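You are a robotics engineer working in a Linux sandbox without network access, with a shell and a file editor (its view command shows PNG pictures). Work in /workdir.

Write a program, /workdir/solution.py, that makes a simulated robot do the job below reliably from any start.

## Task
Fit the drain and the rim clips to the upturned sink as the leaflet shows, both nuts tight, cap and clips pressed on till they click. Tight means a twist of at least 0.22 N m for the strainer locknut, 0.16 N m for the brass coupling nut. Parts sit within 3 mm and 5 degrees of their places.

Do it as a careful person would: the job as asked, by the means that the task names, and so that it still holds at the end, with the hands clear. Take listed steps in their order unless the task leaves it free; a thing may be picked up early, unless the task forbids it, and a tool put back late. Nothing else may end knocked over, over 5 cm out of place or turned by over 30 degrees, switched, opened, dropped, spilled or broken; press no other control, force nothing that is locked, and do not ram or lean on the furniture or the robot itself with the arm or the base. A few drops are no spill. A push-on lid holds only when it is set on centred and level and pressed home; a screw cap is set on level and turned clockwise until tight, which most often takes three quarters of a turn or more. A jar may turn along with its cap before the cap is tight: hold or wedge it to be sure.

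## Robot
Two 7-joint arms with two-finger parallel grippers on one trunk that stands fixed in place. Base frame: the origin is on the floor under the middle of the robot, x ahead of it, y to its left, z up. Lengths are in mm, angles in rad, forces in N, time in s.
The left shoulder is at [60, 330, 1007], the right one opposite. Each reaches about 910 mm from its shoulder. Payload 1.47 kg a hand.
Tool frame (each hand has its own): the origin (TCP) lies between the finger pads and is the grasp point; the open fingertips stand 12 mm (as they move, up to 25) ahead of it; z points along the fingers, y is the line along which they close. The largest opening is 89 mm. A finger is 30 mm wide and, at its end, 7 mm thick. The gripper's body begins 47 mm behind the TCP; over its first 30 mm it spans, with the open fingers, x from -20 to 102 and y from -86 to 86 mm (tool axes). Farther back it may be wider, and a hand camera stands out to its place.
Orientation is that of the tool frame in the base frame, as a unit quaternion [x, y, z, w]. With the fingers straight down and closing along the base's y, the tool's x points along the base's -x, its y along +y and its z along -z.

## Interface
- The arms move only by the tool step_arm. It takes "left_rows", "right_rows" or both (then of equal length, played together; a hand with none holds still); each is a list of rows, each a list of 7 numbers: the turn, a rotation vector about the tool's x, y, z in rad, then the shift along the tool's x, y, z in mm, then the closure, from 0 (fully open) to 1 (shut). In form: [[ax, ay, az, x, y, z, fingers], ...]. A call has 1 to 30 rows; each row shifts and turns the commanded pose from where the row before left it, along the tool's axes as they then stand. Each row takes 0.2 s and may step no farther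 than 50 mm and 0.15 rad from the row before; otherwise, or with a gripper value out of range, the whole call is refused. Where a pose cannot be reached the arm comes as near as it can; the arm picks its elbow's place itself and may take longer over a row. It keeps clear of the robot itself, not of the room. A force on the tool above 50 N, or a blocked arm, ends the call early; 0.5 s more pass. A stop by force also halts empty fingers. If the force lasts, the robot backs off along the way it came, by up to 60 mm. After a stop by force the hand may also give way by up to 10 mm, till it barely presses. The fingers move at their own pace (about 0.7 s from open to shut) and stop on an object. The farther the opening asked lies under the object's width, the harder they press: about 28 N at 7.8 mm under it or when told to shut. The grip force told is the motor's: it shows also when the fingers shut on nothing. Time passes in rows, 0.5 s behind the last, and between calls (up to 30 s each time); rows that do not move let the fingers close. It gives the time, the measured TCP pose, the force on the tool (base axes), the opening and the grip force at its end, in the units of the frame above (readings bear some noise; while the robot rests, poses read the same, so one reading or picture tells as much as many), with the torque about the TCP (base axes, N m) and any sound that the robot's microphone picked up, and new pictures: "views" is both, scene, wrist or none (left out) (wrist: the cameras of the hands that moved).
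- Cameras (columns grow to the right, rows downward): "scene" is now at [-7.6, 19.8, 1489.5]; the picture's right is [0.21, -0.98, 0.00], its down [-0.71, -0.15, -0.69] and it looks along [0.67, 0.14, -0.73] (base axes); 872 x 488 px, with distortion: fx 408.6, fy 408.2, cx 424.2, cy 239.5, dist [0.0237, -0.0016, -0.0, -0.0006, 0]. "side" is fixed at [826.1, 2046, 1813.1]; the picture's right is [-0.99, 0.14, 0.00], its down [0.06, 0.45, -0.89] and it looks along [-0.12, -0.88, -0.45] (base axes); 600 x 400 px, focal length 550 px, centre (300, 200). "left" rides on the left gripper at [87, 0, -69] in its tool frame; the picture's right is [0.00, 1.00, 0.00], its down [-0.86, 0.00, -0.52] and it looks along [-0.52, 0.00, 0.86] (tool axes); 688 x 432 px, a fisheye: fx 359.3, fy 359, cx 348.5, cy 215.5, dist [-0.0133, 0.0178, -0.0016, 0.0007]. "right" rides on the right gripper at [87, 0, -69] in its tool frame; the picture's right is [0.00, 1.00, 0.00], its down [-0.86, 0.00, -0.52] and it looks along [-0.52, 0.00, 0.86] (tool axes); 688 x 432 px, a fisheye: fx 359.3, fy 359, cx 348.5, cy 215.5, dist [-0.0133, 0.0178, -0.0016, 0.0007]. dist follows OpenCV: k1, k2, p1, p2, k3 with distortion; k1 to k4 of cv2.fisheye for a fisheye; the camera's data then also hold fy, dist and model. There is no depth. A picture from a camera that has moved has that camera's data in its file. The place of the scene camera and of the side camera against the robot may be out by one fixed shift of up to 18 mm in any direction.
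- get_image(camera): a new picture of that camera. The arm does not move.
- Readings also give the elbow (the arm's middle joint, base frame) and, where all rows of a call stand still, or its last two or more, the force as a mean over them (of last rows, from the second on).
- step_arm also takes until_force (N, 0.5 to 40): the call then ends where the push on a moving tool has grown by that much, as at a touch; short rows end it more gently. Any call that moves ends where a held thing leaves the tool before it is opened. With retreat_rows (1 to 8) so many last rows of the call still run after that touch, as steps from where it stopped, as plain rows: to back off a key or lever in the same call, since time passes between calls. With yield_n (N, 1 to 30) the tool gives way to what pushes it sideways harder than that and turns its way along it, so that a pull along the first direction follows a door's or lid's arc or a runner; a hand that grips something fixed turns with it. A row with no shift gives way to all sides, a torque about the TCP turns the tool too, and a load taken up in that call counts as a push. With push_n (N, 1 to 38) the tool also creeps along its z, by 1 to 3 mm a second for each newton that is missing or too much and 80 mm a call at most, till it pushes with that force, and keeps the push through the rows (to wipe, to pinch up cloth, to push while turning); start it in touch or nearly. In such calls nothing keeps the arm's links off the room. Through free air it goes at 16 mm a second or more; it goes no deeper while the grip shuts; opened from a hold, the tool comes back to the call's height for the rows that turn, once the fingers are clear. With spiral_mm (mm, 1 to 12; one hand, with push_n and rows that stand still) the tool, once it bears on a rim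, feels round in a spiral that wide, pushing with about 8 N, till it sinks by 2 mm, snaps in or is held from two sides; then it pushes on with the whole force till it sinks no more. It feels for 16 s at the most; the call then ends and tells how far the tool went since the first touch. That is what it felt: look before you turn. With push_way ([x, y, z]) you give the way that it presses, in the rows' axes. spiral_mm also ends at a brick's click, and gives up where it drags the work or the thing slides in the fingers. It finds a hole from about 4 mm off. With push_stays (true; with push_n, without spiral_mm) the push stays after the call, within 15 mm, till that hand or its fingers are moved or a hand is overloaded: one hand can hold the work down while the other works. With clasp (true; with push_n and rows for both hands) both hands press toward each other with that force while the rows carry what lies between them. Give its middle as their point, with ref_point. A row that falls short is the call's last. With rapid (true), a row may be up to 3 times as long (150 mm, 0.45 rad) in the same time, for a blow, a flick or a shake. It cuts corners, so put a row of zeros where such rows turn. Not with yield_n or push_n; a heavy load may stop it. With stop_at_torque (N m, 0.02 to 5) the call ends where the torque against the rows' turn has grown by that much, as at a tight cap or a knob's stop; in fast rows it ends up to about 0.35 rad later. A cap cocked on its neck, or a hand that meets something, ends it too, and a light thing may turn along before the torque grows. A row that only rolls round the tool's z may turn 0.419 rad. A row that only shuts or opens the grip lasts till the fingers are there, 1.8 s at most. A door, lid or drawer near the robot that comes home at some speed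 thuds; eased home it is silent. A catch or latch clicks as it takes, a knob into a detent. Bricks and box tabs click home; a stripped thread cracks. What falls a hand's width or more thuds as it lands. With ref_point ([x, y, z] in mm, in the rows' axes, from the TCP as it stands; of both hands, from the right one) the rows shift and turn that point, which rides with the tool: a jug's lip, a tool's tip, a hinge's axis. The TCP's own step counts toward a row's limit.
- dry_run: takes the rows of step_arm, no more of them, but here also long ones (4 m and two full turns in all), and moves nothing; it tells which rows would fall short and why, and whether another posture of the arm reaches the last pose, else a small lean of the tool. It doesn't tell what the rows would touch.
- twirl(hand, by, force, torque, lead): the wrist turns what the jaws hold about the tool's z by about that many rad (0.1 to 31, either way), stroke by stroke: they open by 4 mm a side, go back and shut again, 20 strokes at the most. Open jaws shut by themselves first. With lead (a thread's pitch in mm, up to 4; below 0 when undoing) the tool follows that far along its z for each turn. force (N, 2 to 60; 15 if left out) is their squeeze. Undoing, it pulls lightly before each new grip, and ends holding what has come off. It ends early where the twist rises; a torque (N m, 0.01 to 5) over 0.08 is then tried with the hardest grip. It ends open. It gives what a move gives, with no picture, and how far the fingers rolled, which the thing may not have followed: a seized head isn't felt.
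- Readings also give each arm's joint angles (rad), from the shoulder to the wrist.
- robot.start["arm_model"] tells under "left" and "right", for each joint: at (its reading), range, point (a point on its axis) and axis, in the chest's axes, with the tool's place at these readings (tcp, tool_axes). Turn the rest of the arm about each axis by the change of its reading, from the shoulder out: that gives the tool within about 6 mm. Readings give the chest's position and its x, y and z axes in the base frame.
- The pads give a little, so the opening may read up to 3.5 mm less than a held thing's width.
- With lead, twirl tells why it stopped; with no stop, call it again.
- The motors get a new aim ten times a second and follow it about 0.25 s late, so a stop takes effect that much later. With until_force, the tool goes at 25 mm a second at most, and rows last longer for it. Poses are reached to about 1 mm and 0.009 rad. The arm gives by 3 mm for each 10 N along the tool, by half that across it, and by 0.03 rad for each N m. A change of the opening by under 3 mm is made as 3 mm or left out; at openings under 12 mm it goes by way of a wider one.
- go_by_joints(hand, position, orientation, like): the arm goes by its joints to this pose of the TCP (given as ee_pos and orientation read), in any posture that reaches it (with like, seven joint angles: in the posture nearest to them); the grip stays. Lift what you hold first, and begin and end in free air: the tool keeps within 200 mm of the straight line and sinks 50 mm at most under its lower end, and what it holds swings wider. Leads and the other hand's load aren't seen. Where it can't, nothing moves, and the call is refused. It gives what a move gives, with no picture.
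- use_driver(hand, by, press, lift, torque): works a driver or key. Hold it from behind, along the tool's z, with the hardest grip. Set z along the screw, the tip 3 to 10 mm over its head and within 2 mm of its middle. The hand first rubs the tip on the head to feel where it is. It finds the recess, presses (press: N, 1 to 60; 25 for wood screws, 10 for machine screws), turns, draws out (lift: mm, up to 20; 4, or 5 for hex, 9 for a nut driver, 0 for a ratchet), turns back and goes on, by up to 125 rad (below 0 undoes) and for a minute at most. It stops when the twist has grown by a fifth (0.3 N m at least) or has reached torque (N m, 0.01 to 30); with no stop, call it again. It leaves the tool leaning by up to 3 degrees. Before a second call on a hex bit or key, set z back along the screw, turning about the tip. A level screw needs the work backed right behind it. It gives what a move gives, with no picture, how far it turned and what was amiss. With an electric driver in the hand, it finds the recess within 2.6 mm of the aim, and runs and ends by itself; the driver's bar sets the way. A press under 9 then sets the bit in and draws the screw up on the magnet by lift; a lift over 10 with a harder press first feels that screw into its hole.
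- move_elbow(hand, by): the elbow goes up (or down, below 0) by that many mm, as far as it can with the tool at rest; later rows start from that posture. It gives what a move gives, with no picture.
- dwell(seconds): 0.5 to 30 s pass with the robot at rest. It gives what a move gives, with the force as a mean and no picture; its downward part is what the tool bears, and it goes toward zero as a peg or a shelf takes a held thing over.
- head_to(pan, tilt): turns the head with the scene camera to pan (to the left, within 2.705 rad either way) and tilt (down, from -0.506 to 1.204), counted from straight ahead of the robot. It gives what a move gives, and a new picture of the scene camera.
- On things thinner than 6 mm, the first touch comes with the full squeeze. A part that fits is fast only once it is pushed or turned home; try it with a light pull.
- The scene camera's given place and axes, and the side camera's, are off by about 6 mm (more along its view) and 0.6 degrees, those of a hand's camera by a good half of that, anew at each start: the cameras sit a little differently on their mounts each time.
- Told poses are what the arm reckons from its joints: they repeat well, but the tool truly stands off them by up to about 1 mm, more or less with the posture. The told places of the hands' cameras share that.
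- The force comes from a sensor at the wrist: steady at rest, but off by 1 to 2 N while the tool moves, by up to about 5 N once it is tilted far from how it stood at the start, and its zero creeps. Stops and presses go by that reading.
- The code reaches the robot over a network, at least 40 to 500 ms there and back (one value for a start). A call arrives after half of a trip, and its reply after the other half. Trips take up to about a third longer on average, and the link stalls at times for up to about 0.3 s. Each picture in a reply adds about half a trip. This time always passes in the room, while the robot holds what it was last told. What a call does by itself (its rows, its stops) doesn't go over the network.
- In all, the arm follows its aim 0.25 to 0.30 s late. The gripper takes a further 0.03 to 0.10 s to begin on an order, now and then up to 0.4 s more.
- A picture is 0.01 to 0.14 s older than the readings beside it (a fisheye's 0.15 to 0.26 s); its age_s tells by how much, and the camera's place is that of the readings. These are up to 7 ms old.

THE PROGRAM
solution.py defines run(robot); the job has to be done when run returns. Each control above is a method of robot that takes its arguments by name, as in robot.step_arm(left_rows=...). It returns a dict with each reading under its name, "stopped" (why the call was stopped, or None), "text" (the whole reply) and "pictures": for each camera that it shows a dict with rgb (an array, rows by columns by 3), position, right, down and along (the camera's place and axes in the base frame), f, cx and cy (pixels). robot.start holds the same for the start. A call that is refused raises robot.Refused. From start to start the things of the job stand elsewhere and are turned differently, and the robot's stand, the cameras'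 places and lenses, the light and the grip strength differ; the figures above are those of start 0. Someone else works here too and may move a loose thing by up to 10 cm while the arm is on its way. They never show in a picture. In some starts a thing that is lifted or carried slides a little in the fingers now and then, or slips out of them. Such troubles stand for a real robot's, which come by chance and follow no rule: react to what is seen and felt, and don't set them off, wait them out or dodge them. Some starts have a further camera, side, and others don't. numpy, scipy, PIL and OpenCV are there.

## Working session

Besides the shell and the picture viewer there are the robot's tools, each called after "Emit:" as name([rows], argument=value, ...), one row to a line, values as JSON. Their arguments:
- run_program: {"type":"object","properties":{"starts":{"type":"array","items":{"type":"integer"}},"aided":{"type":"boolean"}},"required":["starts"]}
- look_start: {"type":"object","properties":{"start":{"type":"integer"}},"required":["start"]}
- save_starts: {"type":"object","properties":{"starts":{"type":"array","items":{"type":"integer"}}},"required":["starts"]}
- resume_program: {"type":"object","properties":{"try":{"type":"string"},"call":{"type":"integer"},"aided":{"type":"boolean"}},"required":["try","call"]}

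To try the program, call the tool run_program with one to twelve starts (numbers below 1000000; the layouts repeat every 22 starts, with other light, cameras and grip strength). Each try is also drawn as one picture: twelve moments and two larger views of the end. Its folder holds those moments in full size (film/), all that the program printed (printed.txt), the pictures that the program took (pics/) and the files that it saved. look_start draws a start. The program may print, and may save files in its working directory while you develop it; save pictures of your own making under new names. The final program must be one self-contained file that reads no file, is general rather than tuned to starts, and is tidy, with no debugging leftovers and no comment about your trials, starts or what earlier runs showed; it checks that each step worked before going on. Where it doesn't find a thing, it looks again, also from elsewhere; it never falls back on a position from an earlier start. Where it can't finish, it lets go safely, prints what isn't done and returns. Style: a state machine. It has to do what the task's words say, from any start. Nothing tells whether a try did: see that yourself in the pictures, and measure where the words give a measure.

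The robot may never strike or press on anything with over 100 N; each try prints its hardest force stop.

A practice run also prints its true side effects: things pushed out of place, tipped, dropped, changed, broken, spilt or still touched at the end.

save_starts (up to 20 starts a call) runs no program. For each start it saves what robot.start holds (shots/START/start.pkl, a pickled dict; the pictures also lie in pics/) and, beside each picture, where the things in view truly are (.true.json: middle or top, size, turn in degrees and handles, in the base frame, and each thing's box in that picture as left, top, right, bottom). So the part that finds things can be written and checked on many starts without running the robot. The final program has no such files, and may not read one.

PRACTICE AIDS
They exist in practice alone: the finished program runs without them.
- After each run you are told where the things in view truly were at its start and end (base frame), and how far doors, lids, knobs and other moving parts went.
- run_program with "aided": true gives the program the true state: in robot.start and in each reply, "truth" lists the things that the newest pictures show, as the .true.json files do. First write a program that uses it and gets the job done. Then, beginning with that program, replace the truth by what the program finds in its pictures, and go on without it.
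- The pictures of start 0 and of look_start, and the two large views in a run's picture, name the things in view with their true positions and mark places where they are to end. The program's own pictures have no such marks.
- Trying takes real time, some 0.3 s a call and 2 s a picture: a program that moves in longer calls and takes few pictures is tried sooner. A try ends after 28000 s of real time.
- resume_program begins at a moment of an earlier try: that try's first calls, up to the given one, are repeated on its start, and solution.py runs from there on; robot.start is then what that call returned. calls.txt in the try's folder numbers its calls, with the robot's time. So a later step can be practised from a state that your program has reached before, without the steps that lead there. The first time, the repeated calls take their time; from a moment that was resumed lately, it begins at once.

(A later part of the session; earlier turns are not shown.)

View /tmp/b.png

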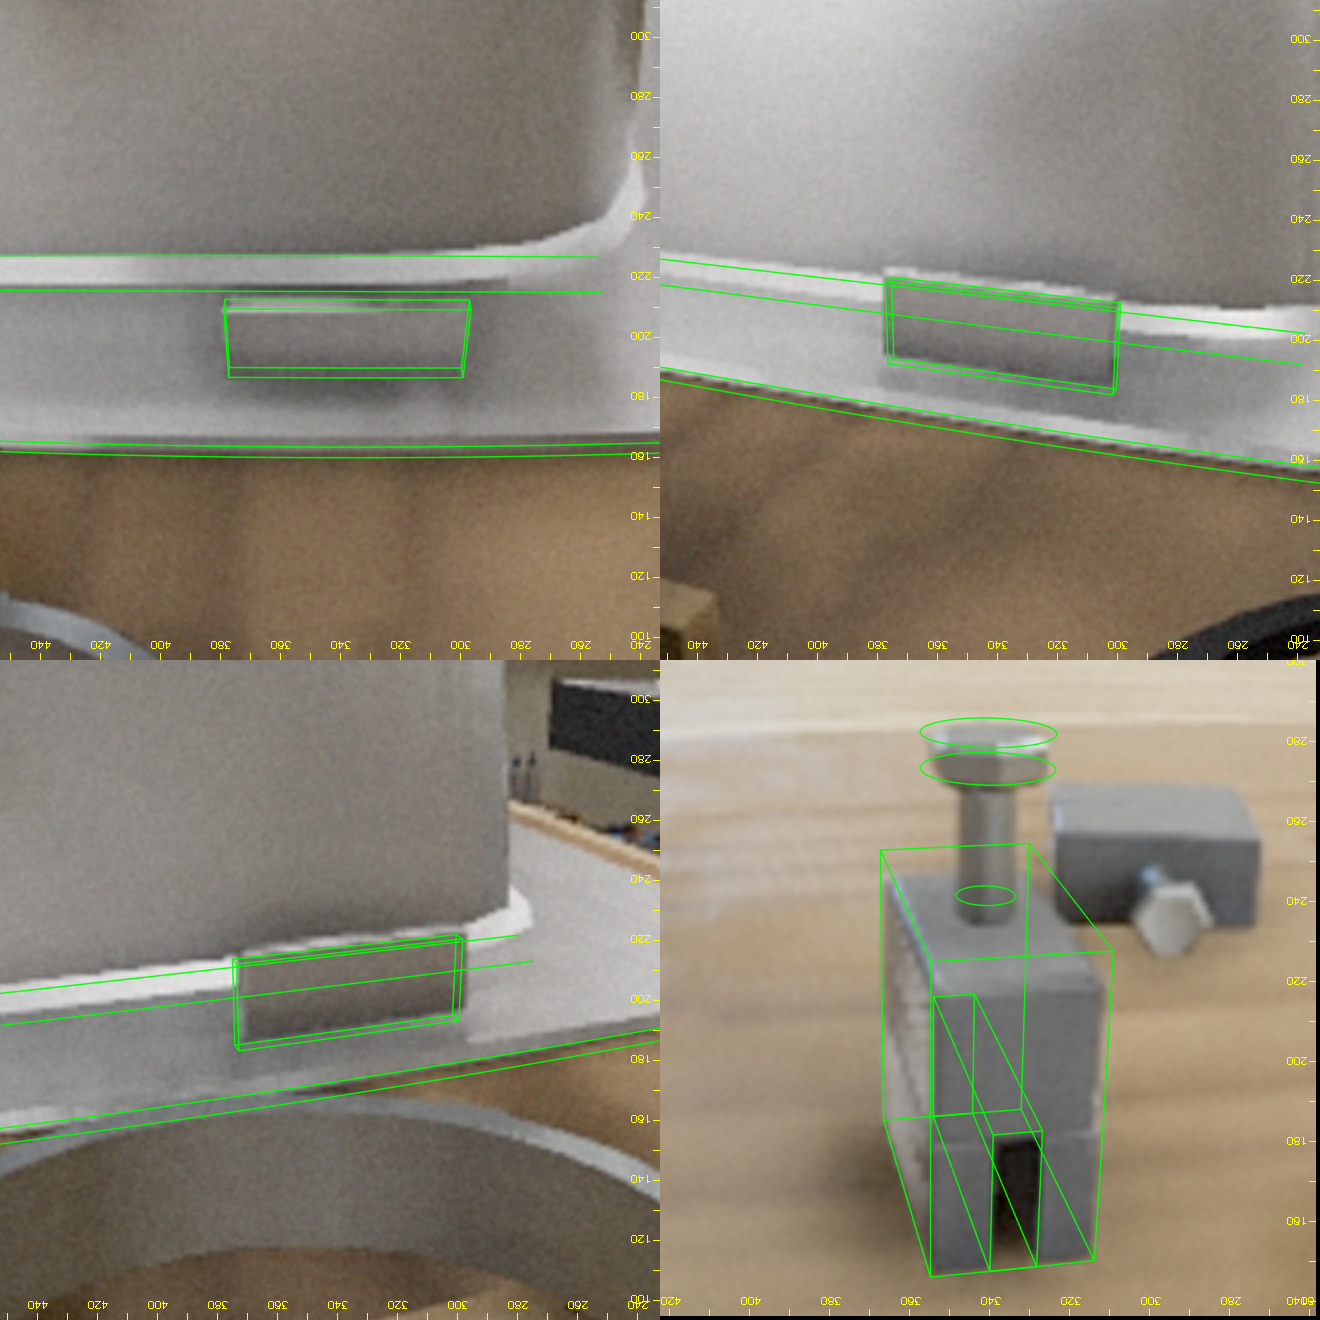

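View /tmp/a.png

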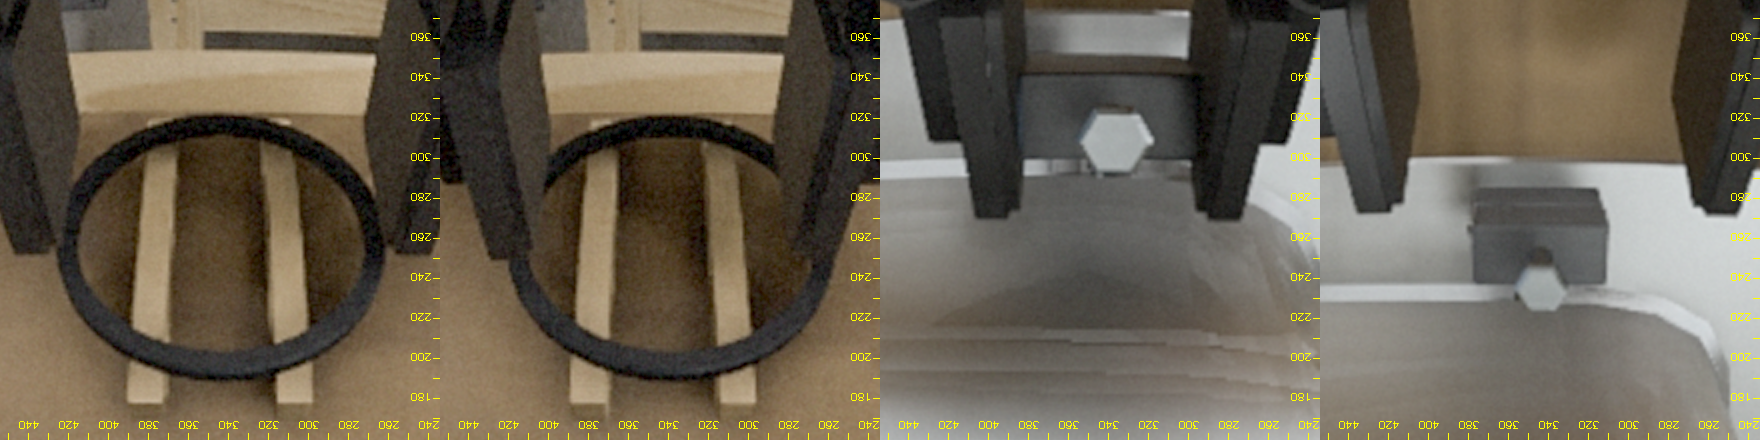

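```bash
cd /workdir; ls; ls dev runs; cat dev/base.py
```

```text
dev
pics
runs
shots
solution.py
start0
tools_list.py
dev:
base.py
e1.py
e2.py
e3.py
e4.py
e5.py
geo.py
m0.pkl
mont.py
show.py

runs:
003_start0
004_start0
005_start0
006_start0
007_start0
007_start1
007_start7
008_start0
008_start1
008_start15
008_start7
import numpy as np, cv2
from scipy.spatial.transform import Rotation as Rot
np.set_printoptions(precision=2, suppress=True, linewidth=200)
DOWN = np.diag([-1.0, 1.0, -1.0])
def rz(a): return Rot.from_rotvec([0,0,a]).as_matrix()
def ry(a): return Rot.from_rotvec([0,a,0]).as_matrix()
def rx(a): return Rot.from_rotvec([a,0,0]).as_matrix()
class Arm:
    def __init__(s, robot, hand):
        s.r=robot; s.h=hand; s.grip=0.0; s.read(robot.start)
    def read(s, rep):
        h=s.h; s.rep=rep
        s.p=np.array(rep[h+'_ee_pos'],float); s.R=Rot.from_quat(rep[h+'_orientation']).as_matrix()
        s.f=np.array(rep[h+'_contact_force']); s.t=np.array(rep[h+'_wrist_torque']); s.gap=rep[h+'_finger_gap']; s.ff=rep[h+'_finger_force']
        s.q=np.array(rep[h+'_joint angles'])
        return rep
    def rows(s,p,R,step=45,turn=0.14,grip=None):
        g=s.grip if grip is None else grip
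        rv=Rot.from_matrix(s.R.T@R).as_rotvec(); d=np.asarray(p,float)-s.p
        n=int(max(1,np.ceil(np.linalg.norm(d)/step),np.ceil(np.linalg.norm(rv)/turn)))
        out=[]
        for i in range(n):
            Ri=s.R@Rot.from_rotvec(rv*i/n).as_matrix()
            out.append([*map(float,rv/n),*map(float,Ri.T@d/n),float(g)])
        return out
    def go(s,p,R=None,step=45,turn=0.14,grip=None,**kw):
        R=s.R if R is None else R
        rows=s.rows(p,R,step,turn,grip)
        if grip is not None: s.grip=grip
        while rows:
            a,rows=rows[:30],rows[30:]
            k=dict(kw)
            if rows: k.pop('views',None)
            rep=s.read(s.r.step_arm(**{s.h+'_rows':a},**k))
            if rep['stopped']: break
        return rep
    def say(s,tag=''):
        print(tag,s.h,'p',s.p,'f',s.f,'t',s.t,'gap',s.gap,'ff',s.ff,*(['q',s.q] if 'q' in tag else []),'STOP' if s.rep['stopped'] else '','T',s.rep['time_s'])
    def pic(s):
        return s.r.get_image(camera=s.h)['pictures'][s.h]
CAMP=np.array([87,0,-69.]); CAMA=np.array([-0.516,0,0.857])
def look_pose(target,R,dist):
    cam=np.asarray(target,float)-R@CAMA*dist
    return cam-R@CAMP
def rotv(v):
    a=np.linalg.norm(v)
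    if a<1e-12: return np.eye(3)
    x,y,z=v/a; K=np.array([[0,-z,y],[z,0,-x],[-y,x,0]]); return np.eye(3)+np.sin(a)*K+(1-np.cos(a))*K@K
def logr(R): return Rot.from_matrix(R).as_rotvec()
class Kin:
    def __init__(s,start,hand):
        m=start['arm_model'][hand]; c=np.array(start['chest position'])
        s.q0=np.array(m['at']); s.lim=np.array(m['range']); s.pt=np.array(m['point'])+c
        s.ax=np.array(m['axis']); s.ax/=np.linalg.norm(s.ax,axis=1)[:,None]
        s.tcp=np.array(m['tcp'])+c; s.R0=np.array(m['tool_axes']).T
        s.sh=s.pt[0]; s.sg=s.ax[0][2]
    def fk(s,q):
        R=np.eye(3); t=np.zeros(3); P=[];A=[]
        for i in range(7):
            P.append(R@s.pt[i]+t); A.append(R@s.ax[i])
            Ri=rotv(s.ax[i]*(q[i]-s.q0[i])); t=t+R@(s.pt[i]-Ri@s.pt[i]); R=R@Ri
        return R@s.tcp+t,R@s.R0,np.array(P),np.array(A)
    def ik(s,p,R,q,it=60,margin=0.03):
        q=np.array(q,float)
        for _ in range(it):
            pc,Rc,P,A=s.fk(q); e=np.r_[p-pc,200*logr(R@Rc.T)]
            if np.linalg.norm(e)<0.2: break
            J=np.r_[np.cross(A,pc-P).T,200*A.T]
            free=np.ones(7)
            for k in range(2):
                Jf=J*free; dq=Jf.T@np.linalg.solve(Jf@Jf.T+100*np.eye(6),e)
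                bad=((q<=s.lim[:,0]+margin)&(dq<0))|((q>=s.lim[:,1]-margin)&(dq>0))
                if not bad.any(): break
                free[bad]=0
            dq*=min(1,0.4/np.abs(dq).max()) if np.abs(dq).max()>0 else 1
            q=np.clip(q+dq,s.lim[:,0]+margin,s.lim[:,1]-margin)
        return q,np.linalg.norm(e)
    def slack(s,p,R):
        d=np.asarray(p)-247*R[:,2]-s.sh; a=d@R[:,2]; b=np.sqrt(d@d-a*a)
        return 648.9-np.hypot(b-76,a)
    def natural(s,p,R):
        d=np.asarray(p)-247*R[:,2]-s.sh; az=np.arctan2(d[1],d[0]); best=None
        for q7 in (-2,0,2):
            q,e=s.ik(np.asarray(p,float),R,[az*s.sg,0.5,0,1.4,0,0.9,q7])
            c=e*10+abs(q[2])+abs(q[4])+abs(q[0]-az*s.sg)
            if best is None or c<best[0]: best=(c,q,e)
        return best[1:]
def tool(az,tilt=0.0,roll=0.0):
    """fingers point down, leaning so that they point toward azimuth az by tilt; roll 0: camera on the side the fingers come from"""
    return rz(az)@ry(-tilt)@DOWN@rz(roll)
import pickle
class Lab:
    def __init__(s,robot):
        s.r=robot; s.L=Arm(robot,'left'); s.R=Arm(robot,'right'); s.pics=[]
        st=robot.start
        if 'arm_model' not in st: st=pickle.loads(START)
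        s.L.k=Kin(st,'left'); s.R.k=Kin(st,'right')
    def jgo(s,a,p,R,q=None):
        if q is None: q,e=a.k.natural(p,R)
        a.read(s.r.go_by_joints(hand=a.h,position=[float(v) for v in p],orientation=Rot.from_matrix(R).as_quat().tolist(),like=[float(v) for v in q]))
        a.say('jgo')
    def hold(s,a,n=3,grip=None,**kw):
        if grip is not None: a.grip=grip
        return a.read(s.r.step_arm(**{a.h+'_rows':[[0,0,0,0,0,0,float(a.grip)]]*n},**kw))
    def snap(s,a,tag):
        rep=s.hold(a,3,views='wrist'); s.pics.append(dict(tag=tag,hand=a.h,pic=rep['pictures'][a.h],p=a.p.copy(),R=a.R.copy(),gap=a.gap,rep={k:v for k,v in rep.items() if k!='pictures'})); a.say(tag)
    def save(s): pickle.dump(s.pics,open('pics.pkl','wb'))
def look(target,az,tilt,dist,roll=0):
    R=tool(np.radians(az),np.radians(tilt),np.radians(roll)); return look_pose(target,R,dist),R
START=b'\x80\x04\x95\xed\x06\x00\x00\x00\x00\x00\x00}\x94(\x8c\tarm_model\x94}\x94(\x8c\x04left\x94}\x94(\x8c\x02at\x94]\x94(G\xbf\xee\xdbv\xb3\xbb\x83\xcfG\xbf\xe6\x8a\x86\xd7\x1f6&G?\xe1e\xbe\xa0\xba\x1fKG@\x01~\r\xed(\x8c\xe7G?\xd5\xbc\xa9i\x1au\xcdG?\xf9Zp\x8e\xdeT\xb5G@\x04\xe6\xee\xb7\x02`-e\x8c\x05range\x94]\x94(]\x94(G\xc0\x08oD\x91)\x88\x90G@\x08oD\x91)\x88\x90e]\x94(G\xc0\x002V\xff\xc1\x15\xdfG@\x00y\xd5\xe4\xa3\x83\'e]\x94(G\xc0\x08oD\x91)\x88\x90G@\x08oD\x91)\x88\x90e]\x94(G\xbf\xaa\xce\xee\x0f<\xb3\xe5G@\tE\xbc\x01\xa3n/e]\x94(G\xc0\x08oD\x91)\x88\x90G@\x08oD\x91)\x88\x90e]\x94(G\xbf\xfa\x87i\xec,\xe4eG@\x08\xda\x80If{_e]\x94(G\xc0\x08oD\x91)\x88\x90G@\x08oD\x91)\x88\x90ee\x8c\x05point\x94]\x94(]\x94(G@N\x00\x00\x00\x00\x00\x00G@t\xa0\x00\x00\x00\x00\x00G\x00\x00\x00\x00\x00\x00\x00\x00e]\x94(G@N\x00\x00\x00\x00\x00\x00G@t\xa0\x00\x00\x00\x00\x00G\x00\x00\x00\x00\x00\x00\x00\x00e]\x94(G\xc0H\x19\x99\x99\x99\x99\x9aG@e\xc333333G@k\xe6fffffe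]\x94(G\xc0\x19333333G@gVfffffG@o\x89\x99\x99\x99\x99\x9ae]\x94(G@r\xdb33333G@u\x08\x00\x00\x00\x00\x00G@t\x99\x99\x99\x99\x99\x9ae]\x94(G@r\xdb33333G@u\x08\x00\x00\x00\x00\x00G@t\x99\x99\x99\x99\x99\x9ae]\x94(G@v\xf333333G@wnfffffG@m\x10\x00\x00\x00\x00\x00ee\x8c\x04axis\x94]\x94(]\x94(G\x00\x00\x00\x00\x00\x00\x00\x00G\x00\x00\x00\x00\x00\x00\x00\x00G\xbf\xf0\x00\x00\x00\x00\x00\x00e]\x94(G\xbf\xeaJ\x8c\x15L\x98_G?\xe2=p\xa3\xd7\n=G\x00\x00\x00\x00\x00\x00\x00\x00e]\x94(G?\xd7\xa0\xf9\tk\xb9\x8cG?\xe1\x06\xf6\x94Fs\x82G\xbf\xe8a|\x1b\xdaQ\x1ae]\x94(G\xbf\xde\x9f\xbev\xc8\xb49G?\xe9\xf9rGE8\xefG?\xd5p\xa3\xd7\n=qe]\x94(G\xbf\xeb\xa2\x9cw\x9akQG\xbf\xe0 \xc4\x9b\xa5\xe3TG\xbf\x89e+\xd3\xc3a\x13e]\x94(G\xbf\xe0!\x96R\xbd<6G?\xeb\xa2\x9cw\x9akQG?_!-w1\x8f\xc5e]\x94(G?b\x05\xbc\x01\xa3n/G\xbfM}\xbfH\x7f\xcb\x92G?\xf0\x00\x00\x00\x00\x00\x00ee\x8c\x06slides\x94]\x94(\x89\x89\x89\x89\x89\x89\x89e\x8c\x03tcp\x94]\x94(G@v\xec\xcc\xcc\xcc\xcc\xcdG@wp\x00\x00\x00\x00\x00G@T\xac\xcc\xcc\xcc\xcc\xcde\x8c\ttool_axes\x94]\x94(]\x94(G\xbf\xf0\x00\x00\x00\x00\x00\x00G?@bM\xd2\xf1\xa9\xfcG?b\x05\xbc\x01\xa3n/e]\x94(G?@bM\xd2\xf1\xa9\xfcG?\xf0\x00\x00\x00\x00\x00\x00G?M}\xbfH\x7f\xcb\x92e]\x94(G\xbfb\x05\xbc\x01\xa3n/G?M}\xbfH\x7f\xcb\x92G\xbf\xf0\x00\x00\x00\x00\x00\x00eeu\x8c\x05right\x94}\x94(h\x05]\x94(G?\xe0\x14P\xef\xdc\x9cNG?\xc42"\x91\xfb?\xa7G?\xca\xb7\xfe\x08\xae\xfb+G?\xf8bb\xcb\xa72\xdfG\xbf\xa0\xe4\x10\xb60\xa9\x15G?\xf7i\x98J\x0eA\x0bG\xc0\x03m\xd5\x90\xc0\xad\x04eh\x07]\x94(]\x94(G\xc0\x08oD\x91)\x88\x90G@\x08oD\x91)\x88\x90e]\x94(G\xc0\x002V\xff\xc1\x15\xdfG@\x00y\xd5\xe4\xa3\x83\'e]\x94(G\xc0\x08oD\x91)\x88\x90G@\x08oD\x91)\x88\x90e]\x94(G\xbf\xaa\xce\xee\x0f<\xb3\xe5G@\tE\xbc\x01\xa3n/e]\x94(G\xc0\x08oD\x91)\x88\x90G@\x08oD\x91)\x88\x90e]\x94(G\xbf\xfa\x87i\xec,\xe4eG@\x08\xda\x80If{_e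]\x94(G\xc0\x08oD\x91)\x88\x90G@\x08oD\x91)\x88\x90eeh\x10]\x94(]\x94(G@N\x00\x00\x00\x00\x00\x00G\xc0t\xa0\x00\x00\x00\x00\x00G\x00\x00\x00\x00\x00\x00\x00\x00e]\x94(G@N\x00\x00\x00\x00\x00\x00G\xc0t\xa0\x00\x00\x00\x00\x00G\x00\x00\x00\x00\x00\x00\x00\x00e]\x94(G@Y\x19\x99\x99\x99\x99\x9aG\xc0s<\xcc\xcc\xcc\xcc\xcdG@r\x16fffffe]\x94(G@as33333G\xc0q\x1efffffG@q\x94\xcc\xcc\xcc\xcc\xcde]\x94(G@yT\xcc\xcc\xcc\xcc\xcdG\xc0G\xe6fffffG@t\x18\x00\x00\x00\x00\x00e]\x94(G@yT\xcc\xcc\xcc\xcc\xcdG\xc0G\xe6fffffG@t\x18\x00\x00\x00\x00\x00e]\x94(G@|\xec\xcc\xcc\xcc\xcc\xcdG?\xfeffffffG@l\x10\x00\x00\x00\x00\x00eeh\x19]\x94(]\x94(G\x00\x00\x00\x00\x00\x00\x00\x00G\x00\x00\x00\x00\x00\x00\x00\x00G?\xf0\x00\x00\x00\x00\x00\x00e]\x94(G\xbf\xde\xd4,<\x9e\xec\xc0G?\xec\x0bx\x03F\xdc]G\x00\x00\x00\x00\x00\x00\x00\x00e]\x94(G?\xc1\xa0\'RT`\xaaG?\xb3a\x13@N\xa4\xa9G?\xef\x9akP\xb0\xf2|e]\x94(G\xbf\xe4\xd0\xe5`A\x897G?\xe8H\x16\xf0\x06\x8d\xb9G?\xa0\xb0\xf2{\xb2\xfe\xc5e]\x94(G?\xe8\x14z\xe1G\xae\x14G?\xe4\xcaW\xa7\x86\xc2\'G\xbf\xbb\x85\x1e\xb8Q\xeb\x85e]\x94(G\xbf\xe4\xe9x\xd4\xfd\xf3\xb6G?\xe88\x86YJ\xf4\xf1G\xbf*6\xe2\xeb\x1cC-e]\x94(G\x00\x00\x00\x00\x00\x00\x00\x00G\xbf*6\xe2\xeb\x1cC-G\xbf\xf0\x00\x00\x00\x00\x00\x00eeh"]\x94(\x89\x89\x89\x89\x89\x89\x89eh$]\x94(G@|\xec\xcc\xcc\xcc\xcc\xcdG?\xfc\xcc\xcc\xcc\xcc\xcc\xcdG@R\xac\xcc\xcc\xcc\xcc\xcdeh&]\x94(]\x94(G\xbf\xf0\x00\x00\x00\x00\x00\x00G?J6\xe2\xeb\x1cC-G\x00\x00\x00\x00\x00\x00\x00\x00e]\x94(G?J6\xe2\xeb\x1cC-G?\xf0\x00\x00\x00\x00\x00\x00G\xbf*6\xe2\xeb\x1cC-e]\x94(G\x00\x00\x00\x00\x00\x00\x00\x00G\xbf*6\xe2\xeb\x1cC-G\xbf\xf0\x00\x00\x00\x00\x00\x00eeuu\x8c\x0echest position\x94]\x94(G\xbf\xb9\x99\x99\x99\x99\x99\x9aG?\xb9\x99\x99\x99\x99\x99\x9aG@\x8fx\x00\x00\x00\x00\x00eu.'
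def tip(g): return np.sqrt(55**2-(g/2-8.3)**2)-29.8
def clo(g): return float(np.clip(1-g/88.8,0,1))
def truth(rep,*names,near=None):
    t=rep.get('truth') or []
    if isinstance(t,dict): t=t.get('things',[])
    for o in t:
        if any(n in o['name'] for n in names) and (near is None or np.linalg.norm(np.array(o['centre'])-near)<70): print('    truth',o['name'],o['centre'],o.get('yaw'),o.get('tilt'),o.get('foot_top_z'))
def extra(rep):
    skip=('time_s','left_','right_','chest','head pan','truth')
    for l in rep['text'].split('\n'):
        if not l.startswith(skip) and 'joints allow' not in l and 'commanded pose now' not in l: print('    >',l[:300])
```

```bash
cd /workdir; cat dev/geo.py; cat dev/show.py; cat dev/e5.py
```

```text
import numpy as np, cv2, json
from PIL import Image
from scipy.spatial.transform import Rotation as Rot
np.set_printoptions(precision=2, suppress=True, linewidth=200)
class Cam:
    def __init__(s,p):
        s.rgb=p.get('rgb'); s.o=np.array(p['position'],float)
        A=np.array([p['right'],p['down'],p['along']],float).T
        u,_,v=np.linalg.svd(A); s.R=u@v
        s.f=np.array([p['f'],p.get('fy',p['f'])]); s.c=np.array([p['cx'],p['cy']]); s.k=np.array(p.get('dist',[0]*5)); s.model=p.get('model')
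    @staticmethod
    def load(png):
        p=json.load(open(png[:-4]+'.json')); p['rgb']=np.array(Image.open(png).convert('RGB')); return Cam(p)
    def project(s,P):
        q=(np.asarray(P,float)-s.o)@s.R
        r=np.hypot(q[...,0],q[...,1])+1e-9
        if s.model=='fisheye':
            t=np.arctan2(r,q[...,2]); t2=t*t; d=t*(1+t2*(s.k[0]+t2*(s.k[1]+t2*(s.k[2]+t2*s.k[3]))))
        else:
            t=r/q[...,2]; d=t*(1+s.k[0]*t*t+s.k[1]*t**4)
        return q[...,:2]*(d/r)[...,None]*s.f+s.c
    def ray(s,px):
        m=(np.asarray(px,float)-s.c)/s.f; d=np.hypot(m[...,0],m[...,1])+1e-12; t=d.copy()
        for _ in range(8):
            t2=t*t
            t=d/(1+t2*(s.k[0]+t2*(s.k[1]+t2*(s.k[2]+t2*s.k[3])))) if s.model=='fisheye' else d/(1+s.k[0]*t2+s.k[1]*t2*t2)
        if s.model!='fisheye': t=np.arctan(t)
        v=np.concatenate([m*(np.sin(t)/d)[...,None],np.cos(t)[...,None]],-1)
        return v@s.R.T
    def on(s,px,z):
        v=s.ray(px); return s.o+v*((z-s.o[2])/v[...,2])[...,None]
    def plan(s,x0,x1,y0,y1,z,res=0.5):
        X,Y=np.meshgrid(np.arange(x1,x0,-res),np.arange(y1,y0,-res),indexing='ij')
        uv=s.project(np.stack([X,Y,np.full_like(X,z)],-1)).astype(np.float32)
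        return cv2.remap(s.rgb,uv[...,0],uv[...,1],cv2.INTER_CUBIC)
def grid(img,x1,y1,res,step=10):
    img=img.copy(); h,w=img.shape[:2]
    for x in range(int(x1//step*step),int(x1-h*res),-step):
        r=int((x1-x)/res); cv2.line(img,(0,r),(8,r),(255,255,0),1)
        if x%(2*step)==0: cv2.putText(img,str(x),(10,r+4),0,0.35,(255,255,0),1)
    for y in range(int(y1//step*step),int(y1-w*res),-step):
        c=int((y1-y)/res); cv2.line(img,(c,0),(c,8),(255,255,0),1)
        if y%(2*step)==0: cv2.putText(img,str(y),(c-10,20),0,0.35,(255,255,0),1)
    return img
def circ(c,r,n=60):
    a=np.linspace(0,2*np.pi,n); return np.asarray(c,float)+np.stack([r*np.cos(a),r*np.sin(a),0*a],-1)
def zoom(cam,P,half=60,k=5,lines=(),gamma=1.0):
    c=cam.project(np.asarray(P,float)) if len(P)==3 else np.asarray(P,float)
    x0,y0=int(c[0]-half),int(c[1]-half)
    M=np.array([[k,0,-k*x0+(k-1)/2],[0,k,-k*y0+(k-1)/2]],float)
    im=cv2.warpAffine(cam.rgb,M,(2*half*k,2*half*k),flags=cv2.INTER_CUBIC)
    if gamma!=1: im=(255*(im/255.)**gamma).astype(np.uint8)
    for L in lines:
        uv=(cam.project(np.asarray(L,float))-[x0,y0])*k+(k-1)/2
        cv2.polylines(im,[np.round(uv*16).astype(np.int32)],False,(0,255,0),1,cv2.LINE_AA,4)
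    for u in range((x0//10+1)*10,x0+2*half,10):
        cv2.line(im,((u-x0)*k+k//2,0),((u-x0)*k+k//2,6),(255,255,0),1)
        if u%20==0: cv2.putText(im,str(u),((u-x0)*k-10,18),0,0.35,(255,255,0),1)
    for v in range((y0//10+1)*10,y0+2*half,10):
        cv2.line(im,(0,(v-y0)*k+k//2),(6,(v-y0)*k+k//2),(255,255,0),1)
        if v%20==0: cv2.putText(im,str(v),(8,(v-y0)*k+6),0,0.35,(255,255,0),1)
    return im
def tile(ims,cols,out='/tmp/a.png'):
    h=max(i.shape[0] for i in ims); w=max(i.shape[1] for i in ims)
    W=np.zeros((h*((len(ims)+cols-1)//cols),w*cols,3),np.uint8)
    for k,i in enumerate(ims): W[(k//cols)*h:(k//cols)*h+i.shape[0],(k%cols)*w:(k%cols)*w+i.shape[1]]=i
    Image.fromarray(W).save(out)
from scipy.optimize import least_squares
from scipy.ndimage import map_coordinates, gaussian_filter1d
MP=np.array([86.6,0,-69.4]); a_=np.arcsin(0.516)
MR=np.array([[0,1,0],[-np.cos(a_),0,-0.516],[-0.516,0,np.cos(a_)]]).T
def mounted(d,m,told=False):
    c=Cam(d['pic'])
    if told:
        R=c.R@MR.T; p=c.o-R@MP
    else: R,p=d['R'],d['p']
    c.o=p+R@(MP+m[:3]); c.R=R@Rot.from_rotvec(m[3:6]/1000).as_matrix()@MR
    return c
def edges(cam,P,T,w,pol=0,chan=None):
    uv=cam.project(P); t=cam.project(P+0.1*T)-uv; t/=np.linalg.norm(t,axis=1)[:,None]+1e-9
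    n=np.stack([t[:,1],-t[:,0]],1); s=np.arange(-w-2,w+2.01,0.5)
    img=cam.rgb.astype(np.float32) if chan is None else chan(cam.rgb.astype(np.float32))[...,None]
    prof=0
    for k in(-1,0,1):
        q=(uv[:,None]+s[None,:,None]*n[:,None]+k*t[:,None]).astype(np.float32)
        prof=prof+cv2.remap(img,q[...,0],q[...,1],cv2.INTER_LINEAR).reshape(len(P),len(s),-1)/3
    g=gaussian_filter1d(prof,1.5,axis=1,order=1)*2
    g=np.linalg.norm(g,axis=2) if pol==0 else pol*g.mean(2)
    i=g[:,4:-4].argmax(1)+4; r=np.arange(len(P)); a,b,c=g[r,i-1],g[r,i],g[r,i+1]
    off=s[i]+0.5*np.clip(0.5*(a-c)/np.minimum(a-2*b+c,-1e-6),-1,1)
    h,wd=cam.rgb.shape[:2]
    ok=(b>3)&(uv[:,0]>w+3)&(uv[:,0]<wd-w-3)&(uv[:,1]>w+3)&(uv[:,1]<h-w-3)&(i>4)&(i<len(s)-5)
    return uv+off[:,None]*n,n,ok
def ring(c,r,n=72):
    a=np.arange(n)*2*np.pi/n; return np.asarray(c,float)+np.stack([r*np.cos(a),r*np.sin(a),0*a],-1),np.stack([-np.sin(a),np.cos(a),0*a],-1)
def solve(model,x,widths=(12,6,3,2),prior=None):
    x=np.array(x,float)
    for w in widths:
        M=[edges(c,P,T,w,*o) for c,P,T,*o in model(x)]
        def res(x):
            r=[((c.project(P)-q)*n).sum(1)[ok] for (c,P,T,*o),(q,n,ok) in zip(model(x),M)]
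            if prior is not None: r.append(prior(x))
            return np.concatenate(r)
        x=least_squares(res,x,loss='cauchy',f_scale=max(0.5,w/5),max_nfev=20).x
    r=res(x); return x,np.median(np.abs(r)),len(r)
lum=lambda im: im.mean(2)
def seg(a,b,n): 
    a,b=np.array(a,float),np.array(b,float); return a+(b-a)*np.linspace(0,1,n)[:,None],np.tile((b-a)/np.linalg.norm(b-a),(n,1))
def fing(g,zt=None,hw=14.77,th=7.62,dy=0.29):
    if zt is None: zt=np.sqrt(55**2-(g/2-8.3)**2)-30.9
    out=[]
    for s in(1,-1):
        y=s*(g/2+dy); yo=y+s*th
        for P,T in [seg([-hw,y,zt-28],[-hw,y,zt-4],12),seg([-hw+4,y,zt],[hw-4,y,zt],12),seg([hw,y+s*2.5,zt],[hw,yo-s*1.2,zt],5),seg([hw,yo,zt-2],[hw,yo,zt-10],6)]:
            out.append((P,T*s))
    return np.concatenate([o[0] for o in out]),np.concatenate([o[1] for o in out])
def tc(d,m):
    e=dict(d); e['p']=np.zeros(3); e['R']=np.eye(3); return mounted(e,m)
def calib(V):
    return solve(lambda x:[(tc(d,x),*fing(d['gap']),1,lum) for d in V],np.zeros(6),(22,12,6,3,2),prior=lambda x:x/np.array([30,30,30,20,20,20]))
def boxl(c,h,R=np.eye(3)):
    c=np.asarray(c,float); out=[]
    for k in range(3):
        i,j=(k+1)%3,(k+2)%3
        for a in(-1,1):
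            for b in(-1,1):
                p=np.zeros((5,3)); p[:,i]=a*h[i]; p[:,j]=b*h[j]; p[:,k]=np.linspace(-h[k],h[k],5); out.append(c+p@R.T)
    return out
import sys,pickle,glob; sys.path.insert(0,'/workdir/dev')
from geo import *
run=sys.argv[1]; run=sorted(glob.glob('/workdir/runs/'+run+'*'))[-1]
D=pickle.load(open(run+'/pics.pkl','rb'))
idx=[int(a) for a in sys.argv[2].split(',')] if len(sys.argv)>2 and sys.argv[2]!='all' else range(len(D))
sc=float(sys.argv[3]) if len(sys.argv)>3 else 1; cols=int(sys.argv[4]) if len(sys.argv)>4 else 3
ims=[]
for i in idx:
    im=D[i]['pic']['rgb'][110:432,130:560]; im=(255*(im/255.)**0.75).astype(np.uint8)
    im=cv2.resize(im,None,fx=sc,fy=sc,interpolation=cv2.INTER_CUBIC)[::-1,::-1].copy(); cv2.putText(im,f"{i} {D[i]['tag']}",(5,15),0,0.5,(255,255,0),1); ims.append(im)
tile(ims,cols)
d=np.radians
def fine(B,a,p,T):
    a.go(p,T); B.hold(a,1); a.go(p,T); B.hold(a,1)
def spiral(B,a,n,mm):
    way=a.R.T@[0,0,-1.]
    B.hold(a,3,push_n=n,spiral_mm=mm,push_way=[float(v) for v in way]); a.say('spiral'); extra(a.rep)
def expA(B):
    L=B.L; T=tool(d(180)); B.jgo(L,[540,345,950],T); xy=(589.6,344.3); dr=(709.5,129.5)
    L.go([*xy,820],T,grip=clo(72))
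    for g in (51,46,40):
        L.go([*xy,778.5],T,step=20,grip=clo(72))
        B.hold(L,1,clo(g)); L.say('g')
        L.go([*xy,797],T,step=4); B.snap(L,'lift%d'%g); truth(L.rep,'gasket')
        t=[o for o in L.rep['truth'] if 'gasket' in o['name']]
        if t and t[0]['centre'][2]>772: break
        B.hold(L,1,clo(72))
    L.go([*xy,940],T,step=15); L.go([*dr,940],T,step=30); L.go([*dr,920],T); B.snap(L,'over'); truth(L.rep,'gasket')
    L.go([*dr,905],T,step=4,until_force=3); B.snap(L,'on'); truth(L.rep,'gasket')
    B.hold(L,1,clo(72)); B.snap(L,'open'); truth(L.rep,'gasket')
def expB(B):
    L,R=B.L,B.R; T=tool(d(180)); dr=(709.5,129.5); xy=(684.6,436.3)
    B.jgo(L,[560,400,950],T); L.go([*xy,830],T,grip=clo(52)); z=764.5+tip(33); fine(B,L,[*xy,z],T); B.hold(L,1,clo(20)); L.say('grip')
    L.go([*xy,945],T); L.go([*dr,945],T); fine(B,L,[*dr,z+141],T); B.snap(L,'over washer'); truth(L.rep,'washer')
    L.go([*dr,z+130],T,step=1.5,until_force=4); B.hold(L,1); print('washer bottom',L.p[2]-z+760)
    if L.p[2]-z+760>896.3: spiral(B,L,8,3)
    B.hold(L,1,clo(50)); L.go([*dr,945],T); B.snap(L,'washer left'); truth(L.rep,'washer'); L.go([560,330,980],T,grip=0)
    B.jgo(R,[520,-250,960],tool(d(180)))
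    Tp=tool(d(60),d(60),np.pi); Td=tool(d(45),d(60),np.pi); dr=np.array([710,130.])
    R.go([560,-250,900],Tp); R.say('q')
    def fetch(name,xy,zg,dia):
        G=np.array([*xy,zg])-13*Tp[:,2]
        R.go(G-Tp[:,2]*45+[0,0,70],Tp,grip=clo(dia+20)); R.go(G-Tp[:,2]*45,Tp); R.go(G,Tp,step=15); fine(B,R,G,Tp); B.hold(R,1,clo(dia-12)); R.say('grip q')
        R.go(G*[1,1,0]+[0,0,1000],Tp)
        return lambda zb: np.array([*dr,zb+zg-752])-13*Td[:,2]
    at=fetch('tail',(684.8,-85),805,38); R.go(at(935),Td); fine(B,R,at(910),Td); B.snap(R,'over tail q'); truth(R.rep,'tail','washer')
    R.go(at(892),Td,step=1.5,until_force=4); B.hold(R,1); zb=R.p[2]-at(0)[2]; print('tail bottom',zb)
    if zb>901: spiral(B,R,8,3)
    B.hold(R,1,clo(58)); B.snap(R,'tail on'); truth(R.rep,'tail','washer'); R.go(R.p-Td[:,2]*60,Td); R.go([560,-150,1000],Tp)
    at=fetch('brass',(589.8,-177),770,55); R.go(at(990),Td); fine(B,R,at(978),Td); B.snap(R,'over nut'); truth(R.rep,'tail','brass')
    R.go(at(950),Td,step=1.5,until_force=4); B.hold(R,1); zb=R.p[2]-at(0)[2]; print('nut bottom',zb)
    if zb>953: spiral(B,R,6,3)
    R.go(R.p*[1,1,0]+at(880)*[0,0,1],Td,step=5,until_force=4); B.snap(R,'nut on'); print('nut bottom',R.p[2]-at(0)[2]); truth(R.rep,'tail','brass')
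    B.hold(R,1,clo(75)); R.go(R.p-Td[:,2]*60,Td); R.go([560,-150,1000],Tp)
    L.go([620,130,945],T); L.go([709.5,129.5,945],T,step=20,until_force=5,grip=clo(70)); L.say('in'); L.go([709.5,129.5,905],T,step=2,until_force=4); B.snap(L,'palm'); truth(L.rep,'tail','brass')
def expC(B,dx,lean):
    R=B.R; T=tool(d(90),d(60),np.pi); c=np.array([685,-177,752.]); Q=ry(-d(lean))
    B.jgo(R,[560,-260,950],tool(d(-180)))
    off=np.array([0,0,19])-T[:,2]*14
    R.go(c+off-T[:,2]*30+[0,0,60],T,grip=clo(50)); R.go(c+off-T[:,2]*30,T,step=20); fine(B,R,c+off,T); B.hold(R,1,1.0); R.say('held q')
    R.go(c+off+[0,0,50],T,step=20); off=Q@off; T=Q@T; x=710+dx
    R.go(np.array([x,-40,802])+off,T); fine(B,R,np.array([x,-4,772])+off,T); B.snap(R,'over q'); truth(R.rep,'clip',near=R.p)
    for f in (4,12,22,35):
        R.go(np.array([x,-4,742])+off,T,step=1.5,until_force=f); extra(R.rep); B.hold(R,1); print('bottom at',R.p-off); R.say('push')
        if 'click' in R.rep['text'] or (R.p-off)[2]<756: break
    B.snap(R,'pushed'); truth(R.rep,'clip',near=R.p)
    B.hold(R,1,clo(45)); R.go(R.p-T[:,2]*40,T,step=20); B.snap(R,'left'); truth(R.rep,'clip',near=R.p)
def run(robot):
    B=Lab(robot); x=robot.start['left_ee_pos'][0]
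    try: {367:expA,379:expB,332:lambda B:expC(B,-60,0),479:lambda B:expC(B,60,5)}[round(x)](B)
    finally: B.save()
```

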